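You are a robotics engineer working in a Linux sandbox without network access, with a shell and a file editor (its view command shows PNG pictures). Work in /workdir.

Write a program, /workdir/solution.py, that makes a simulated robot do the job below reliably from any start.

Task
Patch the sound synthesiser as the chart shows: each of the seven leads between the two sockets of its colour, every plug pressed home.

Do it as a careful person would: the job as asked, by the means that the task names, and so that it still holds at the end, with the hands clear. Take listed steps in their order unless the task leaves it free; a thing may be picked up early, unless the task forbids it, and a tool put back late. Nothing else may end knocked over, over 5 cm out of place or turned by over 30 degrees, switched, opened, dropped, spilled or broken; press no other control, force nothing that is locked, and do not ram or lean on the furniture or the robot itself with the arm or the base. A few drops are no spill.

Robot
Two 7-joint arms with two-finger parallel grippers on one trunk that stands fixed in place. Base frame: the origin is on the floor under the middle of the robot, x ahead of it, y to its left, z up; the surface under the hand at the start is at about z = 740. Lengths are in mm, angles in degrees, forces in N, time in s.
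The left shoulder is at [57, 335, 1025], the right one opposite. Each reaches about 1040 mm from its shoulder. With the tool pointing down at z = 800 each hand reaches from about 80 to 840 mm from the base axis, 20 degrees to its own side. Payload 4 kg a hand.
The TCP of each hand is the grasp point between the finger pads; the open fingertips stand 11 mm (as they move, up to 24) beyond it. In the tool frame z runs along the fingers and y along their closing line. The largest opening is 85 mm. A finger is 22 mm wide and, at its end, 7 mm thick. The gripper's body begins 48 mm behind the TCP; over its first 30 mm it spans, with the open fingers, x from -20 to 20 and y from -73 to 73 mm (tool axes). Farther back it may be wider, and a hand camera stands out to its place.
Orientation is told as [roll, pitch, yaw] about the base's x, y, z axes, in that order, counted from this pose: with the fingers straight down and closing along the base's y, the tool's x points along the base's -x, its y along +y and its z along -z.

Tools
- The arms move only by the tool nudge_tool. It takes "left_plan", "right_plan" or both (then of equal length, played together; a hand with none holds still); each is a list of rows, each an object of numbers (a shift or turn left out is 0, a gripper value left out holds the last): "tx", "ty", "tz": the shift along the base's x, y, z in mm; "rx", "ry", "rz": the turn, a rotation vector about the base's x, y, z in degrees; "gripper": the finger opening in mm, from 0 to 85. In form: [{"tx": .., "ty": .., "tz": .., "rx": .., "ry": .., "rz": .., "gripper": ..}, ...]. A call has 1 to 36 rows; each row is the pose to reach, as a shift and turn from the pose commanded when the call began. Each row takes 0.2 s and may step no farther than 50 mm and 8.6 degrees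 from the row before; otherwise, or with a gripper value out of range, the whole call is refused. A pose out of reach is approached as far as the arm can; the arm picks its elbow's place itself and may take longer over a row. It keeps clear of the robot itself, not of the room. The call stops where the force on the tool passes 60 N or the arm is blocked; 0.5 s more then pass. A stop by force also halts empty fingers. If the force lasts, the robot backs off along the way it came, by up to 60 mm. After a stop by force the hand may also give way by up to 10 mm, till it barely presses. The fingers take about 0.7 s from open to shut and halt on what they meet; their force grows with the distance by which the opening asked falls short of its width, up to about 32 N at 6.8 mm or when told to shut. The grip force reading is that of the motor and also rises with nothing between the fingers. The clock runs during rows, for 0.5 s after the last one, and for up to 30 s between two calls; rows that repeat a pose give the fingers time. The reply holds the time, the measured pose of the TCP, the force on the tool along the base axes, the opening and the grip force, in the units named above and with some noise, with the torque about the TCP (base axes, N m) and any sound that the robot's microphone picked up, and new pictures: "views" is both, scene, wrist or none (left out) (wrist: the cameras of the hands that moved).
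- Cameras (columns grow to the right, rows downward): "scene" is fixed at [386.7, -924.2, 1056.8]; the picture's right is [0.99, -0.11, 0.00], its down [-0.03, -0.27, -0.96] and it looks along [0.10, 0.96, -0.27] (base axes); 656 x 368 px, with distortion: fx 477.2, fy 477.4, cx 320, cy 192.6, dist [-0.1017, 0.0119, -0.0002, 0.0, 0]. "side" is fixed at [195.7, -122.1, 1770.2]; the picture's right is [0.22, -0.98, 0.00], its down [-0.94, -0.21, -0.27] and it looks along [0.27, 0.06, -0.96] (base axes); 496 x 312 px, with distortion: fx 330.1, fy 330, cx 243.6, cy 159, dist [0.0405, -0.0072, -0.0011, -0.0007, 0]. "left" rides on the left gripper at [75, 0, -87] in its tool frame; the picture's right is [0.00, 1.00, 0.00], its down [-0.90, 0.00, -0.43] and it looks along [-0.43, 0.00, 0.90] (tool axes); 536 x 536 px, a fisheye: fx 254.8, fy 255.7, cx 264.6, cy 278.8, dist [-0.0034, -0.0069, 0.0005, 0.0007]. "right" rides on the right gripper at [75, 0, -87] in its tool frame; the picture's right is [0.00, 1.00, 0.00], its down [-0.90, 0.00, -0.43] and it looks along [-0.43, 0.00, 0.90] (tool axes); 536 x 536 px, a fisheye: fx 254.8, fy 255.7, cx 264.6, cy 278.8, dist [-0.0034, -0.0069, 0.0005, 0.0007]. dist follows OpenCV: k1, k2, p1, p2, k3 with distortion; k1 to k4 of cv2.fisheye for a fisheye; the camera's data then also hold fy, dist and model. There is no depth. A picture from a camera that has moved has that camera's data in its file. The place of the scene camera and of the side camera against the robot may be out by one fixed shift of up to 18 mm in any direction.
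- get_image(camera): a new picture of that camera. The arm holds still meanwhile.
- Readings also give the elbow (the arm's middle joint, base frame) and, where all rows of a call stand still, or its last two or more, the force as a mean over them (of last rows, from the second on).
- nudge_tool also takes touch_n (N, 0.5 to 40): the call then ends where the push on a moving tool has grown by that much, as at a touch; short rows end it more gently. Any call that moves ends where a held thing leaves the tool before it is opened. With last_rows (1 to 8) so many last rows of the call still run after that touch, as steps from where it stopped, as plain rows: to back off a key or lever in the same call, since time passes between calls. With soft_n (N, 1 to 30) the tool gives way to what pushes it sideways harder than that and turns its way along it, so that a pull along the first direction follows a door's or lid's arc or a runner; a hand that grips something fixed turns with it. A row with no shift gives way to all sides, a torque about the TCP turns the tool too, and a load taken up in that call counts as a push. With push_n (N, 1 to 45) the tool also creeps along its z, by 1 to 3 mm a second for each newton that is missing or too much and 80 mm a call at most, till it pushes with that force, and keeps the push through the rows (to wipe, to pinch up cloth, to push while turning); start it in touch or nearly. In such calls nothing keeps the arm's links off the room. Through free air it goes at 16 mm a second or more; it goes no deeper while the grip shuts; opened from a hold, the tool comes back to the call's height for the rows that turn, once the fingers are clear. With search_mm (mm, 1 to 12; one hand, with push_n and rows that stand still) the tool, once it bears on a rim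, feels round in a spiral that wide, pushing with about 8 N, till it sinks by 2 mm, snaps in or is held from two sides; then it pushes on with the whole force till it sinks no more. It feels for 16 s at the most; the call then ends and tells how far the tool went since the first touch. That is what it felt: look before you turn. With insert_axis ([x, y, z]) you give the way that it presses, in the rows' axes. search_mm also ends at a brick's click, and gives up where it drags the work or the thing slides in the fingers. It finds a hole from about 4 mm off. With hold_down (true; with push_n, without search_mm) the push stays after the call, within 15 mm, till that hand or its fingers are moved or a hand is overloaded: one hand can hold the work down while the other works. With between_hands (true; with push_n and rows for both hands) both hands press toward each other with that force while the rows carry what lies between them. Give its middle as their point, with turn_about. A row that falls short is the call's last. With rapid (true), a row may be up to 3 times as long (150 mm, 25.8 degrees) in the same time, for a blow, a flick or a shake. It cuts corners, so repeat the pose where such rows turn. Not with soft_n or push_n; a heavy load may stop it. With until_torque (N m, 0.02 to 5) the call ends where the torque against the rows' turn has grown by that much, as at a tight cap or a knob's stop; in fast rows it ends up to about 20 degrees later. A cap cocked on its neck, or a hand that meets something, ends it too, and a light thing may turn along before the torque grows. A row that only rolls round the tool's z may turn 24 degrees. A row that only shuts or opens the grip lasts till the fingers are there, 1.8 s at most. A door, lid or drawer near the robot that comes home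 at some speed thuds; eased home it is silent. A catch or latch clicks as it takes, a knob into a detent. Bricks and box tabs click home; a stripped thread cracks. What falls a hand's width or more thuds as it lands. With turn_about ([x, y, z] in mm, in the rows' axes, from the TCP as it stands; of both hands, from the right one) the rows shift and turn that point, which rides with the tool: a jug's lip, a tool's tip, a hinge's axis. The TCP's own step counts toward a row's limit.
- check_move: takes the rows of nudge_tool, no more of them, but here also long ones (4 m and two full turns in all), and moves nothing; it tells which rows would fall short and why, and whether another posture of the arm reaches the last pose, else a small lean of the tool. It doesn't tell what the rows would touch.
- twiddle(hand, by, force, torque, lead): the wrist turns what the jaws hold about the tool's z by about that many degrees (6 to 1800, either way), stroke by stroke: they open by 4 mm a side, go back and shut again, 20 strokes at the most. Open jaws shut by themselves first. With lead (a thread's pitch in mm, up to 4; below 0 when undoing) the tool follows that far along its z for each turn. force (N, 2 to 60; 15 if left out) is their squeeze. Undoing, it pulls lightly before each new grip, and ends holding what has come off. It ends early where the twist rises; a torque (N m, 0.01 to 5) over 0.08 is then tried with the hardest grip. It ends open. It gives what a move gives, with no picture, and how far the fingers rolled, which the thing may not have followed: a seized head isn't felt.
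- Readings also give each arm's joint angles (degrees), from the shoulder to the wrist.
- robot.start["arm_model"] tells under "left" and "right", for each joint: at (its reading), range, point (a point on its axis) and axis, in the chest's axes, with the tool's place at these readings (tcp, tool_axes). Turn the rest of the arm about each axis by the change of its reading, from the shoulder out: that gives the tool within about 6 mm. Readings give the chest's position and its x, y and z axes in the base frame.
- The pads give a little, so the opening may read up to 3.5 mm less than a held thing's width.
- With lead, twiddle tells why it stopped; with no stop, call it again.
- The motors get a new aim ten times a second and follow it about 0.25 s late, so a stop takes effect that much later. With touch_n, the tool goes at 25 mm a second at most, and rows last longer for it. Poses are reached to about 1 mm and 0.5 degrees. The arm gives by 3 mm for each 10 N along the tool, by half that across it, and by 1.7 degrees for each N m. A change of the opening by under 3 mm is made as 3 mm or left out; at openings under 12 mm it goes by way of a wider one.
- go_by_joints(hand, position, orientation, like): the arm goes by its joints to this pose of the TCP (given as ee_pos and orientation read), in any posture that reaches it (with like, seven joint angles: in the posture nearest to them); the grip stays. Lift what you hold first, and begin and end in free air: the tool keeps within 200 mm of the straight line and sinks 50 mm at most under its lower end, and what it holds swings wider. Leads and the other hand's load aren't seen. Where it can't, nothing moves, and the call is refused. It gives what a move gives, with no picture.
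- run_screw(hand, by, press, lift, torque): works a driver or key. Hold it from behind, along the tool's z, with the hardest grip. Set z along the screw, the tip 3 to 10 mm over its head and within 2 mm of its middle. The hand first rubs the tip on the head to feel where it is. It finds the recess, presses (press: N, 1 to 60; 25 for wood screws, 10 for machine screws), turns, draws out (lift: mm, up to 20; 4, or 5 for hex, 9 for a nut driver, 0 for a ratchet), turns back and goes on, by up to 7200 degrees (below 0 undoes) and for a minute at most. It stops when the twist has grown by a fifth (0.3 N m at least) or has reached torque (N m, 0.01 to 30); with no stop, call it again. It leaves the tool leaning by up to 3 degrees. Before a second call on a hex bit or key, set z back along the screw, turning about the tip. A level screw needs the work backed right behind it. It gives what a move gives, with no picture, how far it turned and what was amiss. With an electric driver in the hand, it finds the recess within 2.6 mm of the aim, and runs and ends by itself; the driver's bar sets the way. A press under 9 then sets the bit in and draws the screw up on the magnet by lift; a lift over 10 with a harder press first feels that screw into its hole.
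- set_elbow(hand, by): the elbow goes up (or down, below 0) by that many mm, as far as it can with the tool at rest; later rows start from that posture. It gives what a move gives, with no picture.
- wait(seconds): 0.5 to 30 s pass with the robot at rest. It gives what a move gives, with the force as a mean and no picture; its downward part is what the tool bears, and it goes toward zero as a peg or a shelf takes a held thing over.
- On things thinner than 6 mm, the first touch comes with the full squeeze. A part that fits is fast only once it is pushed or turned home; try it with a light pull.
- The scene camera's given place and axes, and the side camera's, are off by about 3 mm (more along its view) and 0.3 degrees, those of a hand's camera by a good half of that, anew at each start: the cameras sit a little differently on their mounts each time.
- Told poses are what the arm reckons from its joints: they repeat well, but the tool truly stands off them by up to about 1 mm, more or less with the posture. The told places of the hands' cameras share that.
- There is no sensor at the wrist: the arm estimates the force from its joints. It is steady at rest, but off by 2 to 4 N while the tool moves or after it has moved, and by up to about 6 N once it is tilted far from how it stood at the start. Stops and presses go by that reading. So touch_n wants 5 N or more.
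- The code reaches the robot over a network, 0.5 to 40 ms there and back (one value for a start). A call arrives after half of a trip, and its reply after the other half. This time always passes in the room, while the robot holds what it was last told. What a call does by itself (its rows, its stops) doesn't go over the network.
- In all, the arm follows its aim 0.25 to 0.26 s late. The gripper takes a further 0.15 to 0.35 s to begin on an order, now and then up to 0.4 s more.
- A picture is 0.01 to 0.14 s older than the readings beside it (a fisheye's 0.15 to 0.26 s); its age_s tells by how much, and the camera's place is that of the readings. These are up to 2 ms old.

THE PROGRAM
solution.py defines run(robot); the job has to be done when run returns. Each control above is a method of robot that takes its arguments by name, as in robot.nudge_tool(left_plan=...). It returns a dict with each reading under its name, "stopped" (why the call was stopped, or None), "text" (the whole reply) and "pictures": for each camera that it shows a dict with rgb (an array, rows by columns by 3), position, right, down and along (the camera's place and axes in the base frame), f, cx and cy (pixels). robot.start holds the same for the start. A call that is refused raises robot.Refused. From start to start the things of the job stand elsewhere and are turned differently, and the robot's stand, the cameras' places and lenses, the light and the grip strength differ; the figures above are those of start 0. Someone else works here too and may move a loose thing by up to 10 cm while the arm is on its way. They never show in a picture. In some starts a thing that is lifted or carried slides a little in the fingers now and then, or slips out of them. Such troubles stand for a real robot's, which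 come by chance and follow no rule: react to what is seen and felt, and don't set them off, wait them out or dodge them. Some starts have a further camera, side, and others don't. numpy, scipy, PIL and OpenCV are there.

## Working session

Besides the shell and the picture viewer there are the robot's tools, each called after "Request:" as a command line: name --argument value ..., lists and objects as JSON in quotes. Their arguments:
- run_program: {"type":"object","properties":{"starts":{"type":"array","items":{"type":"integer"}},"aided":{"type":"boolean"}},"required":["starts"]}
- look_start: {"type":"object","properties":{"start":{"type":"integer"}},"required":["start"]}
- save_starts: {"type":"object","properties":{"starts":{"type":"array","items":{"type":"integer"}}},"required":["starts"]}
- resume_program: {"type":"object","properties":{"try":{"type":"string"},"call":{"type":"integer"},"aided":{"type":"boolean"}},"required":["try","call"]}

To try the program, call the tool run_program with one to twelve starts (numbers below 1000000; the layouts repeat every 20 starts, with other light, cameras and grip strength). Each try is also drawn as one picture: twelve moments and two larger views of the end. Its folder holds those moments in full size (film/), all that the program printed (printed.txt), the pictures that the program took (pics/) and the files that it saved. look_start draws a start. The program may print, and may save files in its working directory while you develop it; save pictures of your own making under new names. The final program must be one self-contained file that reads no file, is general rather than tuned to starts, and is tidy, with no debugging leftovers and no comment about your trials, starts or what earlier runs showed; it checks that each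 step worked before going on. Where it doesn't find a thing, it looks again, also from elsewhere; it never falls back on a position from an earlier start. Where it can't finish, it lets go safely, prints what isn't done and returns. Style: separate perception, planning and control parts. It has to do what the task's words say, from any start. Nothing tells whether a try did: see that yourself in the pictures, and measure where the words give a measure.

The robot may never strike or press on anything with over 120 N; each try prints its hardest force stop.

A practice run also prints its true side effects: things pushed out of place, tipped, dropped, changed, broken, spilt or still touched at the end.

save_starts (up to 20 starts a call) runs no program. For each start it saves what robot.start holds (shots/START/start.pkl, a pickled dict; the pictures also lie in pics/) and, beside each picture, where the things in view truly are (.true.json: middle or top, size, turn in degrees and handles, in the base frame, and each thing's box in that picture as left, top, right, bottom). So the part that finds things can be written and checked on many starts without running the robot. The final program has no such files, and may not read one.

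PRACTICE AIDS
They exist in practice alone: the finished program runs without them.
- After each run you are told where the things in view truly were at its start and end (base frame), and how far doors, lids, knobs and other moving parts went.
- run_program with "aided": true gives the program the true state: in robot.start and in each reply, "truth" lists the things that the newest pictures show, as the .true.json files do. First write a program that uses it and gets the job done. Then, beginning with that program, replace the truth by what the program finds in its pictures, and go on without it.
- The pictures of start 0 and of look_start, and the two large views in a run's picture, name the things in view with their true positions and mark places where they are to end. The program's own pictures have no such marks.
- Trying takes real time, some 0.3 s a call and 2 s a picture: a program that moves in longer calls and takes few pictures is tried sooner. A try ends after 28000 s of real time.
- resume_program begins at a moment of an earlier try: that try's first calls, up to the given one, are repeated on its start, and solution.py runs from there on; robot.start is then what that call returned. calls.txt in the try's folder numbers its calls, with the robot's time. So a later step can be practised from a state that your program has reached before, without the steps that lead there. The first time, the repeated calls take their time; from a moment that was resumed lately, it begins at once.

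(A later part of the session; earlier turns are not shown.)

```bash
cd /workdir; wc -l src/*.py; cat src/a_head.py src/g_control.py
```

```text
  126 src/a_head.py
  151 src/b_view.py
  104 src/c_panel.py
   98 src/d_colour.py
  267 src/e_plugs.py
  455 src/f_plan.py
  150 src/g_control.py
  464 src/h_job.py
 1815 total
"""Patch a desktop synthesiser as its chart shows.

One hand lifts a lead from above by a plug. The other takes the plug that hangs from it in a grip
that suits a socket, the first hand takes its own plug afresh in the same way, and each hand then
presses its plug into the socket that the chart names. Lengths are in mm, angles in degrees.

Parts: geometry, perception, planning, control, and the job itself.
"""
import contextlib
import itertools
from dataclasses import dataclass, field

import cv2
import numpy as np
from scipy import ndimage, optimize
from scipy.spatial.transform import Rotation

# ======================================================================================
# Geometry
# ======================================================================================

X, Y, Z = np.eye(3)
TOOL_DOWN = np.diag([-1.0, 1.0, -1.0])
HANDS = ("left", "right")
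SIDE = {"left": 1.0, "right": -1.0}
OTHER = {"left": "right", "right": "left"}

TABLE_Z = 740.0
PANEL_HEIGHT = 45.0
COLUMN_PITCH, ROW_PITCH = 54.0, 34.0
SOCKETS = [(c, r) for c, rows in enumerate((2, 3, 3, 3, 3, 1)) for r in range(rows)]
CASE_FRONT, CASE_BACK, CASE_HALF_WIDTH = -62.0, 100.0, 175.0

PIN, BARREL, RELIEF = 14.0, 26.0, 8.0
PIN_RADIUS, BARREL_RADIUS = 1.75, 5.5
CORD_LENGTH = 300.0

FINGER_TIP, FINGER_HALF_WIDTH = 24.0, 11.0
CAMERA_IN_TOOL = np.array([75.0, 0.0, -87.0])


def unit(v):
    v = np.asarray(v, float)
    return v / np.maximum(np.linalg.norm(v, axis=-1, keepdims=True), 1e-9)


def turn(axis, degrees):
    return Rotation.from_rotvec(unit(axis) * np.radians(degrees)).as_matrix()


def heading(degrees):
    return np.array([np.cos(np.radians(degrees)), np.sin(np.radians(degrees)), 0.0])


def bearing(v):
    return float(np.degrees(np.arctan2(v[1], v[0])))


def angle_between(a, b):
    return float(np.degrees(np.arccos(np.clip(unit(a) @ unit(b), -1.0, 1.0))))


def attitude(yaw, pitch):
    """Tool axes: pitch below 0 points the fingers along the yaw, with the camera underneath."""
    return turn(Z, yaw) @ turn(Y, pitch) @ TOOL_DOWN


@dataclass
class Pose:
    p: np.ndarray
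    R: np.ndarray

    def world(self, local):
        return self.p + np.asarray(local, float) @ self.R.T

    def local(self, world):
        return (np.asarray(world, float) - self.p) @ self.R

    def shifted(self, by):
        return Pose(self.p + np.asarray(by, float), self.R)

    def backed(self, distance):
        return self.shifted(-distance * self.R[:, 2])

    def blend(self, other, share):
        spin = Rotation.from_matrix(other.R @ self.R.T).as_rotvec()
        return Pose(self.p + share * (other.p - self.p),
                    Rotation.from_rotvec(share * spin).as_matrix() @ self.R)

    def gap(self, other):
        """Distance and angle to another pose."""
        return (float(np.linalg.norm(other.p - self.p)),
                float(np.degrees(Rotation.from_matrix(other.R @ self.R.T).magnitude())))


def placing(local, world, R):
    """The tool pose with axes R that puts a point of the tool on a point of the room."""
    return Pose(np.asarray(world, float) - R @ np.asarray(local, float), R)


def socket_place(socket):
    """A socket (column, row) in the panel's frame: x towards the knobs, y to the left."""
    return np.array([ROW_PITCH * (1 - socket[1]), COLUMN_PITCH * (2.5 - socket[0]), 0.0])


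@dataclass
class Plug:
    """A plug by its shoulder (where the pin leaves the barrel) and the way its pin points."""
    shoulder: np.ndarray
    axis: np.ndarray
    score: float = 0.0

    def at(self, behind):
        return self.shoulder - behind * self.axis

    @property
    def tip(self):
        return self.at(-PIN)

    @property
    def middle(self):
        return self.at(BARREL / 2)

    def seen_from(self, pose):
        return Plug(pose.local(self.shoulder), self.axis @ pose.R, self.score)



# ======================================================================================
# Control
# ======================================================================================

ROW_MM, ROW_DEGREES, MOST_ROWS = 46.0, 8.0, 34
ARM_GIVE = 0.45


class Setback(Exception):
    """A step didn't work; the job takes stock and goes on from there."""


class Missed(Setback):
    """The fingers shut where a plug should have been, and there was none."""


class Arms:
    """Both arms with their grippers and cameras."""

    def __init__(self, robot):
        self.robot, self.state = robot, robot.start
        self.mounts = dict.fromkeys(HANDS, CAMERA_IN_TOOL)
        self.snaps = self.pops = 0  # how often a plug was heard to go home, and to come out

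    def _note(self, reply):
        self.state = reply
        self.snaps += str(reply.get("heard")).count("snap")
        self.pops += str(reply.get("heard")).count("pop")
        return reply

    @property
    def latched(self):
        return self.snaps - self.pops

    def pose(self, hand):
        turned = Rotation.from_euler("xyz", self.state[hand + "_orientation"], degrees=True).as_matrix()
        return Pose(np.array(self.state[hand + "_ee_pos"], float), turned @ TOOL_DOWN)

    def poses(self):
        return {hand: self.pose(hand) for hand in HANDS}

    def joints(self, hand):
        return np.radians(self.state[hand + "_joint angles"])

    def width(self, hand):
        return float(self.state[hand + "_width"])

    def lift_force(self, hand):
        return float(self.state[hand + "_contact_force"][2])

    def view(self, hand, picture):
        return View(picture, self.pose(hand), self.width(hand), self.mounts[hand])

    def look(self, hand):
        return self.view(hand, self.robot.get_image(camera=hand)["pictures"][hand])

    def wait(self, seconds):
        self._note(self.robot.wait(seconds=seconds))

    def _nudge(self, plans, **options):
        try:
            return self._note(self.robot.nudge_tool(**{hand + "_plan": rows for hand, rows in plans.items()}, **options))
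        except self.robot.Refused as refusal:
            raise Setback(f"a move was refused: {refusal}") from refusal

    def _rows(self, hand, poses, opening):
        start, rows = self.pose(hand), []
        for pose in poses:
            spin = Rotation.from_matrix(pose.R @ start.R.T).as_rotvec(degrees=True)
            rows.append(dict(zip(("tx", "ty", "tz", "rx", "ry", "rz"), map(float, np.r_[pose.p - start.p, spin]))))
            if opening is not None:
                rows[-1]["gripper"] = opening
        return rows

    def steps(self, legs, step=ROW_MM):
        """The poses of the moving hands, row by row."""
        now = {hand: self.pose(hand) for hand in HANDS if any(hand in leg for leg in legs)}
        steps = []
        for leg in legs:
            goal, size = {**now, **leg}, 0.0
            for hand in now:
                way = [between(hand, now[hand], goal[hand], share) for share in np.linspace(0.0, 1.0, 5)]
                distance, angle = np.max([a.gap(b) for a, b in zip(way, way[1:])], axis=0)
                size = max(size, 4 * distance / step, 4 * angle / ROW_DEGREES)
            count = int(np.ceil(size - 1e-6))
            steps += [{hand: between(hand, now[hand], goal[hand], (k + 1) / count) for hand in now} for k in range(count)]
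            now = goal
        return steps or [now]

    def _follow(self, steps, openings=None, **options):
        return self._nudge({hand: self._rows(hand, [poses[hand] for poses in steps], (openings or {}).get(hand))
                            for hand in steps[0]}, **options)

    def _retrace(self, way):
        """Take the hands back to the start of a way that they have followed in part."""
        def distance(k):
            return sum(np.dot(self.pose(hand).gap(pose), (1.0, 5.0)) for hand, pose in way[k].items())

        self._follow(self.steps(way[min(range(len(way)), key=distance)::-1])[:MOST_ROWS])

    def move(self, legs, openings=None, step=ROW_MM, rest=0, touch=None, gently=False):
        """Take the hands through the legs' poses. Gives whether a touch ended the move."""
        steps = self.steps(legs, step)
        if gently:
            steps = eased([{hand: self.pose(hand) for hand in steps[0]}] + steps)
        steps += steps[-1:] * rest
        while steps:
            starts = {hand: self.pose(hand) for hand in steps[0]}
            batch = list(itertools.takewhile(lambda poses: all(starts[hand].gap(pose)[1] < 165.0 for hand, pose in poses.items()),
                                             steps[:MOST_ROWS]))
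            steps = steps[len(batch):]
            stopped = self._follow(batch, openings, **({} if touch is None else {"touch_n": touch}))["stopped"]
            if stopped and touch is not None:
                return True
            if stopped:
                raise Setback(stopped)
            for hand, pose in batch[-1].items():
                distance, angle = self.pose(hand).gap(pose)
                if touch is None and (distance > 20.0 or angle > 5.0):
                    self._retrace([starts] + batch)
                    raise Setback(f"the {hand} hand fell short by {distance:.0f} mm and {angle:.0f} degrees")
        return False

    def take_posture(self, hand, joints):
        """Bring the arm into another posture for the pose that it has, if there is a way to it."""
        with contextlib.suppress(self.robot.Refused):
            self._note(self.robot.go_by_joints(hand=hand, position=self.state[hand + "_ee_pos"],
                                               orientation=self.state[hand + "_orientation"], like=np.degrees(joints).tolist()))

    def settle(self, hand, pose, tolerance=0.5):
        """Bring a hand to a nearby pose as closely as the arm allows."""
        for _ in range(3):
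            self.move([{hand: pose}], step=12.0)
            if np.linalg.norm((self.pose(hand).p - pose.p)[:2]) < tolerance:
                break

    def grip(self, hand, opening):
        self._nudge({hand: [{"gripper": opening}]})
        return self.width(hand)

    def press(self, hand, force, search=None):
        """Push straight down, then take the load off again. Gives the pose reached."""
        options = {"search_mm": search} if search else {}
        self._nudge({hand: [{}] * (3 if search else 10)}, push_n=force, insert_axis=[0.0, 0.0, -1.0], **options)
        reached = self.pose(hand)
        if self.lift_force(hand) > 6.0:
            self._nudge({hand: [{"tz": ARM_GIVE * self.lift_force(hand)}]})
        return reached
```

```bash
cd /workdir; cat src/h_job.py
```

```text
# ======================================================================================
# The job
# ======================================================================================

MOST_STEPS, ROUNDS = 16, 3
ENTERED, DETENT, STILL, PUSHED_ASIDE = 5.0, 7.7, 0.7, 2.3
CORD_AREA, MOST_SWEEPS, CLEARLY_PROUD = 20.0, 4, 3.0


class Job:
    """Takes stock of hands and sockets, and does the next thing that a lead needs."""

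    def __init__(self, robot):
        self.arms, self.room = Arms(robot), Room()
        chest = np.array(robot.start["chest position"], float)
        self.reaches = {hand: Reach(hand, robot.start["arm_model"][hand], chest) for hand in HANDS}
        self.patch, self.colour = {}, None
        self.grips = {}  # the plug in each holding hand, in the tool's frame; the older grip first
        self.makeshift = set()  # hands whose grip won't do for a socket
        self.cramped = set()  # sockets at which a cord may get under the plug
        self.sweeps = dict.fromkeys(SOCKETS, 0)
        self.unsure = set()  # leads with a plug that is in its socket, but wasn't heard to go home
        self.fumbles = 0  # hand-overs of this lead that didn't work

    def go(self, ends, then=(), **options):
        """Take the hands to their ends through free air, in postures that can follow the way."""
        arms = self.arms
        legs = route(self.room, self.reaches, arms.poses(), ends, self.grips) + list(then)
        steps = arms.steps(legs)[len(arms.steps(legs[:1])) - 1:]
        for hand in ends:
            posture = self.reaches[hand].better_posture(arms.joints(hand), [step[hand] for step in steps])
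            if posture is not None:
                arms.move(legs[:1])
                arms.take_posture(hand, posture)
        arms.move(legs, **options)

    # ---- Looking round ----

    def find_synthesiser(self):
        arms = self.arms
        pictures = {hand: arms.robot.start["pictures"][hand] for hand in HANDS}
        for hand in HANDS:
            arms.mounts[hand] = camera_mount([arms.view(hand, pictures[hand])])
        views = [arms.view(hand, pictures[hand]) for hand in HANDS]
        for x in (480.0, 600.0, 400.0, None):
            panel, quality = max((find_panel(view, (520.0, -50.0), 220.0, np.arange(-40.0, 41.0, 2.5)) for view in views),
                                 key=lambda fit: fit[1])
            if quality > 0.6:
                self.room.panel = panel
                return
            if x is not None:
                arms.move([{hand: Pose(np.array([x, SIDE[hand] * 150.0, 1040.0]), TOOL_DOWN) for hand in HANDS}], rest=1)
                views = [arms.look(hand) for hand in HANDS]
        raise Setback("the synthesiser wasn't found")

    def panel_in(self, view):
        """The panel as a view has it; the room follows if the synthesiser has been moved."""
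        known = self.room.panel
        panel, quality = fit_panel(view, known)
        if quality < 0.6:
            panel, quality = find_panel(view, known.p, 120.0, bearing(known.R[:, 0]) + np.arange(-20.0, 21.0, 2.5))
        if quality < 0.6:
            raise Setback("the panel isn't to be seen")
        if known.gap(panel)[0] > 4.0 or known.gap(panel)[1] > 1.5:
            self.room.panel = panel_pose(panel.p[0], panel.p[1], known.p[2], bearing(panel.R[:, 0]))
        return panel

    def study_chart(self):
        for attempt in range(5):
            hand = HANDS[attempt % 2]
            self.go({hand: chart_view(self.room, hand, attempt), OTHER[hand]: park_pose(OTHER[hand], self.room.panel.p)}, rest=1)
            view = self.arms.look(hand)
            chart = find_chart(view, self.room.panel)
            patch = read_chart(view, chart)
            if patch:
                self.room.chart, self.patch = chart, patch
                return
        raise Setback("the chart couldn't be read")

    def survey(self, colours):
        """Look over the table, from more places if need be, till these leads are found."""
        room = self.room
        room.lying.update({colour: [] for colour in colours})
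        for poses in zip(*[survey_poses(room, hand) for hand in HANDS]):
            self.go({hand: self.reaches[hand].leaned(pose) for hand, pose in zip(HANDS, poses)},
                    openings=dict.fromkeys(HANDS, WIDE), rest=1)
            views = [self.arms.look(hand) for hand in HANDS]
            with contextlib.suppress(Setback):
                self.panel_in(min(views, key=lambda view: np.linalg.norm(view.position - room.panel.p)))
            for view in views:
                for colour in colours:
                    found = lying_plugs(view, colour, view.position, 320.0)[:2]
                    if sum(plug.score for plug in found) > sum(plug.score for plug in room.lying[colour]):
                        room.lying[colour] = found
            if all(room.lying[colour] for colour in colours):
                return

    # ---- Taking plugs ----

    def close_on(self, hand, plug):
        """Shut the fingers on a plug, or open them again and report that it isn't there."""
        opening = self.arms.width(hand)
        width = self.arms.grip(hand, 0.0)
        if not on_barrel(width):
            self.arms.grip(hand, opening)
            self.arms.move([{hand: self.arms.pose(hand).backed(70.0)}])
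            raise (Missed if width < BARREL_RADIUS else Setback)(f"the {hand} fingers shut to {width:.1f} mm, not on a plug")
        held = plug.seen_from(self.arms.pose(hand))
        self.grips[hand] = Plug(held.shoulder * [1.0, 0.0, 1.0], unit(held.axis * [1.0, 0.0, 1.0]))

    def forget_grip(self, hand):
        del self.grips[hand]
        self.makeshift.discard(hand)

    def let_go(self, hand, opening, back):
        self.arms.grip(hand, opening)
        self.forget_grip(hand)
        self.arms.move([{hand: self.arms.pose(hand).backed(back)}], step=25.0, rest=1)

    def pick_up(self):
        """Take one of a lying lead's plugs from above and lift the lead off the table."""
        arms, room, colour = self.arms, self.room, self.colour
        if not room.lying.get(colour):
            self.survey([colour])
        plugs = room.lying.pop(colour)
        choice = choose_pick(room, self.reaches, plugs, [0.0] * len(plugs))
        if not choice:
            raise Setback("no plug of the lead lies within reach")
        hand, reach = choice.hand, self.reaches[choice.hand]
        self.go({hand: look_down_pose(room, reach, hand, choice.pose), OTHER[hand]: park_pose(OTHER[hand], choice.pose.p)},
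                openings={hand: WIDE}, rest=1)
        view = arms.look(hand)
        plugs = lying_plugs(view, colour, choice.plug.middle, 170.0)[:2]
        choice = choose_pick(room, self.reaches, plugs, [200.0 * clutter_beside(view, colour, plug) for plug in plugs], [hand])
        if not choice:
            raise Setback("the lead isn't where it was")
        self.go({hand: reach.leaned(choice.pose.backed(SAFE_Z - choice.pose.p[2]))}, [{hand: choice.pose.backed(40.0)}],
                openings={hand: TABLE_OPENING}, rest=1)
        plugs = lying_plugs(arms.look(hand), colour, choice.plug.middle, 16.0, GLIMPSE_MATCH)[:1]
        choice = choose_pick(room, self.reaches, plugs, [0.0], [hand], arms.pose(hand))
        if not choice:
            raise Setback("the plug isn't where it was")
        arms.move([{hand: choice.pose.backed(13.0)}], step=15.0)
        arms.move([{hand: choice.pose}], step=3.0, touch=9.0)
        if arms.pose(hand).p[2] > choice.pose.p[2] + 4.0:
            arms.move([{hand: choice.pose.backed(60.0)}])
            raise Setback("the fingers came down on something")
        self.close_on(hand, choice.plug)
        arms.move([{hand: pose} for pose in lifting_poses(room, reach, choice.pose)], step=34.0)

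    def present(self, holder):
        """Let the lead hang from one hand; the other lets go of any plug. Gives where the free plug should hang."""
        receiver = OTHER[holder]
        spot = hang_spot(self.room, receiver)
        ends = {holder: hang_pose(holder, self.grips[holder], spot, self.fumbles)}
        if receiver in self.grips:
            self.go({**ends, receiver: release_pose(self.reaches[receiver], self.grips[receiver], spot, ends[holder])})
            self.let_go(receiver, WIDE, 60.0)
        self.go({**ends, receiver: side_look(receiver, spot, 0)}, openings={receiver: WIDE}, rest=8, gently=True)
        return spot

    def watch(self, hand, spot):
        """A view of the plug that hangs near a spot, taken once it has stopped swinging, and that plug."""
        misses = 0
        for _ in range(12):
            earlier = self.arms.look(hand)
            self.arms.wait(0.5)
            view = self.arms.look(hand)
            plug = hanging_plug([view], self.colour, spot)
            if plug and swing([earlier, view], self.colour, plug) < STILL:
                break
            misses += plug is None
            if misses == 2:
                break
            self.arms.wait(2.0)
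        return view, plug

    def find_hanging(self, hand, spot):
        """The hanging plug, from a look at its side and one from the front; None if it isn't found."""
        for attempt in range(3):
            if attempt:
                self.arms.move([{hand: front_look(hand, spot, 4)}, {hand: side_look(hand, spot, attempt)}], rest=1)
            aside, plug = self.watch(hand, spot)
            if plug:
                self.arms.move([{hand: front_look(hand, plug.middle, attempt)}], rest=1)
                plug = hanging_plug([aside, self.watch(hand, spot)[0]], self.colour, spot)
            if plug:
                return plug
        return None

    def take_hanging(self, hand, plug):
        arms, reach = self.arms, self.reaches[hand]
        for grasp in air_grasps(reach, plug, arms.pose(OTHER[hand])):
            legs = [{hand: grasp.backed(55.0)}, {hand: grasp}]
            if reach.follows(arms.joints(hand), [step[hand] for step in arms.steps(legs)]):
                break
        else:
            raise Setback("the hanging plug is out of reach")
        arms.move(legs, openings={hand: HANDOVER_OPENING}, step=18.0)
        self.close_on(hand, plug)
        found = held_plug(arms.look(hand), self.colour, self.grips[hand])
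        if found.score < HELD_MATCH or np.linalg.norm(found.shoulder - self.grips[hand].shoulder) > PUSHED_ASIDE:
            self.let_go(hand, HANDOVER_OPENING, 60.0)
            raise Setback("the plug moved as it was taken")

    def hand_over(self, holder):
        """Let the other hand take the plug that hangs from this one."""
        try:
            plug = self.find_hanging(OTHER[holder], self.present(holder))
            if not plug:
                self.put_down()
                raise Setback("no plug was found hanging from the lead")
            self.take_hanging(OTHER[holder], plug)
        except Setback:
            self.fumbles += 1
            raise

    def put_down(self):
        """Let go of the lead: on the table beside the synthesiser, unless it is plugged in at one end."""
        for hand in list(self.grips)[::-1]:
            if len(self.grips) == 1 and not self.filled():
                above, *down = laying_poses(self.room, self.reaches[hand], self.grips[hand])
                self.go({hand: above, OTHER[hand]: park_pose(OTHER[hand])}, [{hand: pose} for pose in down])
            self.let_go(hand, HANDOVER_OPENING, 80.0)

    # ---- At the sockets ----

    def aside(self, hand, socket, yaw):
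        """Where a hand waits while the other works at a socket."""
        if hand in self.grips:
            return {hand: waiting_pose(self.room, self.reaches[hand], self.grips[hand], socket, yaw)}
        return {hand: park_pose(hand, self.room.socket(socket))}

    def aim(self, hand, socket):
        """Look past the held plug at its socket. Gives the socket's place as this hand's camera has it."""
        view = self.arms.look(hand)
        mouth = self.panel_in(view).world(socket_place(socket))
        grip = held_plug(view, self.colour, self.grips[hand])
        if grip.score < HELD_MATCH or not fit_to_insert(grip):
            self.makeshift.add(hand)
            raise Setback("the plug has shifted in the fingers")
        self.grips[hand] = grip
        if cord_near(view, mouth) > CORD_AREA:
            self.cramped.add(socket)
        return mouth

    def enter(self, hand, socket, yaw):
        """Feel the pin into its socket; one that lands on the panel shows where the tip truly is.

        Gives the tool's pose for the tip at the socket's mouth.
        """
        arms = self.arms
        for attempts_left in (3, 2, 1, 0):
            mouth = self.aim(hand, socket)
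            grip = self.grips[hand]
            level = upright(grip, mouth + PIN * Z, yaw)
            arms.settle(hand, level.shifted(4.0 * Z))
            arms.move([{hand: arms.pose(hand).shifted(-15.3 * Z)}], step=1.7, touch=10.0)
            tool = arms.pose(hand)
            depth = level.p[2] - tool.p[2]
            if depth > ENTERED:
                return tool.shifted((depth + DETENT) / 2 * Z)
            if attempts_left:
                self.grips[hand] = moved_along_sight(grip, arms.mounts[hand], tool, depth)
                arms.move([{hand: tool.shifted(7.0 * Z)}], rest=1)
        reached = arms.press(hand, 18.0, search=5.0)
        if tool.p[2] - reached.p[2] < ENTERED or not on_barrel(arms.width(hand)):
            self.makeshift.add(hand)
            arms.move([{hand: tool.shifted(7.0 * Z)}])
            raise Setback("the pin didn't go into its socket")
        return Pose(np.r_[reached.p[:2], tool.p[2]], tool.R)

    def sweep(self, hand, socket, level):
        """Draw the pin out and circle it just over the panel, to push cords away from the socket."""
        self.sweeps[socket] += 1
        centre = level.shifted(1.3 * Z)
        self.arms.move([{hand: centre}], step=4.0, rest=1)
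        poses = sweeping_poses(self.room, centre, socket, (-1.0) ** self.sweeps[socket])
        self.arms.move([{hand: pose} for pose in poses + [level.shifted(7.0 * Z)]], step=14.0, rest=1)

    def plug_in(self, hand, socket):
        """Put the plug that a hand holds into a socket and press it home."""
        arms, room = self.arms, self.room
        yaw = socket_yaw(room, self.reaches[hand], self.grips[hand], socket)
        hover = upright(self.grips[hand], room.socket(socket) + (PIN + 7.0) * Z, yaw)
        self.go({hand: hover, **self.aside(OTHER[hand], socket, yaw)}, rest=1)
        latched = arms.latched
        level = self.enter(hand, socket, yaw)
        if socket in self.cramped and arms.latched <= latched:
            self.sweep(hand, socket, level)
            self.enter(hand, socket, yaw)
        room.seated[socket] = self.colour
        arms.press(hand, 22.0)
        self.let_go(hand, SOCKET_OPENING, 50.0)
        self.see_home(hand, socket, latched + 1)

    def see_home(self, hand, socket, latched):
        """From just behind a socket: check by eye and ear that its plug is home, or take it afresh and press again.

        A plug that still doesn't snap home stands on a cord, and is pulled out for another go.
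        """
        arms = self.arms
        for force, last in ((24.0, False), (30.0, True)):
            height = self.plug_height(hand, socket)
            if arms.latched >= latched and is_home(height):
                return
            self.take_standing(hand, socket, height)
            arms.press(hand, force)
            if last and arms.latched < latched and self.sweeps[socket] < MOST_SWEEPS:
                self.cramped.add(socket)
                self.pull_out(hand, socket)
                raise Setback("a plug doesn't snap home, so it is put in again")
            self.let_go(hand, SOCKET_OPENING, 50.0)
            if arms.latched >= latched:
                return
        self.unsure.add(self.room.seated[socket])
        raise Setback("a plug doesn't snap home")

    def plug_height(self, hand, socket):
        view = self.arms.look(hand)
        return standing_plug(view, self.room.seated[socket], self.panel_in(view), socket)

    def face_socket(self, hand, socket):
        """Bring an empty hand to just behind the plug in a socket."""
        yaw = socket_yaw(self.room, self.reaches[hand], UPRIGHT_GRIP, socket)
        grasp = upright(UPRIGHT_GRIP, self.room.socket(socket), yaw)
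        self.go({hand: grasp.backed(100.0), **self.aside(OTHER[hand], socket, yaw)}, [{hand: grasp.backed(50.0)}],
                openings={hand: SOCKET_OPENING}, rest=1)

    def take_standing(self, hand, socket, height):
        """Take the plug in a socket; the socket counts as empty if the fingers find none."""
        plug = Plug(self.room.socket(socket) + (2.0 if height is None else height) * Z, -Z)
        grasp = upright(UPRIGHT_GRIP, plug.shoulder, tool_yaw(hand, self.arms.pose(hand).R))
        self.arms.move([{hand: grasp.backed(20.0)}], step=15.0)
        self.arms.move([{hand: grasp}], step=4.0, touch=12.0)
        try:
            self.close_on(hand, plug)
        except Missed:
            del self.room.seated[socket]
            raise

    def pull_out(self, hand, socket):
        """Draw a held plug out of its socket, and so far away that its cord has to settle anew."""
        del self.room.seated[socket]
        pose, reach = self.arms.pose(hand), self.reaches[hand]
        self.arms.move([{hand: pose.shifted(30.0 * Z)}], step=8.0)
        if len(self.grips) == 1 and not self.filled():
            way = lifting_poses(self.room, reach, pose)
        else:
            way = [pose.shifted(90.0 * Z), reach.pushed_out(pose.shifted((-50.0, SIDE[hand] * 40.0 * (self.sweeps[socket] % 2), 120.0)))]
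        self.arms.move([{hand: pose} for pose in way], step=25.0)

    def unplug(self, hand, socket):
        """Pull a plug out again, so that the lead can be taken afresh."""
        self.face_socket(hand, socket)
        self.take_standing(hand, socket, self.plug_height(hand, socket))
        self.pull_out(hand, socket)

    # ---- Lead by lead ----

    def take_stock(self):
        """Note plugs that have slipped out of the fingers, or so far that only the cord is held."""
        for hand in list(self.grips):
            if self.arms.width(hand) < 2.0:
                self.forget_grip(hand)
            elif not on_barrel(self.arms.width(hand)):
                self.makeshift.add(hand)

    def sockets(self):
        """The lead's socket for each hand."""
        return dict(zip(HANDS, sorted(self.patch[self.colour])))

    def filled(self):
        """The hands whose socket has the lead's plug in it."""
        return [hand for hand, socket in self.sockets().items() if socket in self.room.seated]

    def next_step(self):
        """Do the one thing that the lead needs next."""
        self.take_stock()
        sockets, filled, holders = self.sockets(), self.filled(), list(self.grips)
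        ready = [hand for hand in holders if hand not in self.makeshift and fit_to_insert(self.grips[hand])]
        if len(ready) + len(filled) == 2:
            hand = min(ready, key=lambda holder: sockets[holder][1])  # the back row first: its cord then stays ahead
            self.plug_in(hand, sockets[hand])
        elif filled:
            self.unplug(OTHER[holders[0]] if holders else filled[0], sockets[filled[0]])
        elif holders:
            self.hand_over((ready or holders)[0])
        else:
            self.pick_up()

    def patched(self, colour):
        return all(socket in self.room.seated for socket in self.patch[colour])

    def patch_lead(self, colour):
        self.colour, self.fumbles = colour, 0
        for _ in range(MOST_STEPS):
            if self.patched(colour):
                return
            try:
                self.next_step()
            except Setback as setback:
                print(f"{colour} lead: {setback}")
        self.take_stock()
        self.put_down()

    def doubtful_sockets(self):
        """Look at all plugs from several places. Gives the sockets whose plug seems missing or proud."""
        room, views = self.room, []
        for poses in zip(*[inspection_poses(room, hand) for hand in HANDS]):
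            self.go({hand: self.reaches[hand].pushed_out(pose) for hand, pose in zip(HANDS, poses)},
                    openings=dict.fromkeys(HANDS, WIDE), rest=1)
            for view in map(self.arms.look, HANDS):
                with contextlib.suppress(Setback):
                    views.append((view, self.panel_in(view)))
        all_heard = self.arms.latched >= len(room.seated)
        doubtful = []
        for socket, colour in room.seated.items():
            heights = [standing_plug(view, colour, panel, socket) for view, panel in views]
            heights = [height for height in heights if height is not None] or [np.inf]
            if min(heights) > CLEARLY_PROUD or not (all_heard or is_home(np.median(heights))):
                doubtful.append(socket)
        return doubtful

    def inspect(self):
        """Check that every plug is still in and home, and press those again that aren't."""
        for socket in self.doubtful_sockets():
            self.colour = self.room.seated[socket]
            hand = "left" if socket_place(socket)[1] > 0 else "right"
            try:
                self.face_socket(hand, socket)
                self.see_home(hand, socket, -np.inf)
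            except Setback as setback:
                print(f"{self.colour} lead: {setback}")

    def do(self):
        self.find_synthesiser()
        self.study_chart()
        self.survey(list(self.patch))
        for _ in range(ROUNDS):
            for colour in patch_order(self.patch):
                self.patch_lead(colour)
            self.inspect()
            if all(map(self.patched, self.patch)):
                return

    def finish(self):
        if self.room.panel:
            self.take_stock()
            self.put_down()
            self.go({hand: park_pose(hand) for hand in HANDS})


def run(robot):
    job = Job(robot)
    for stage in (job.do, job.finish):
        try:
            stage()
        except Setback as setback:
            print(f"Stopped: {setback}")
    missing = [colour for colour in TINTS if colour not in job.patch or not job.patched(colour) or colour in job.unsure]
    print("Not patched: " + ", ".join(missing) if missing else "All seven leads are patched.")
```

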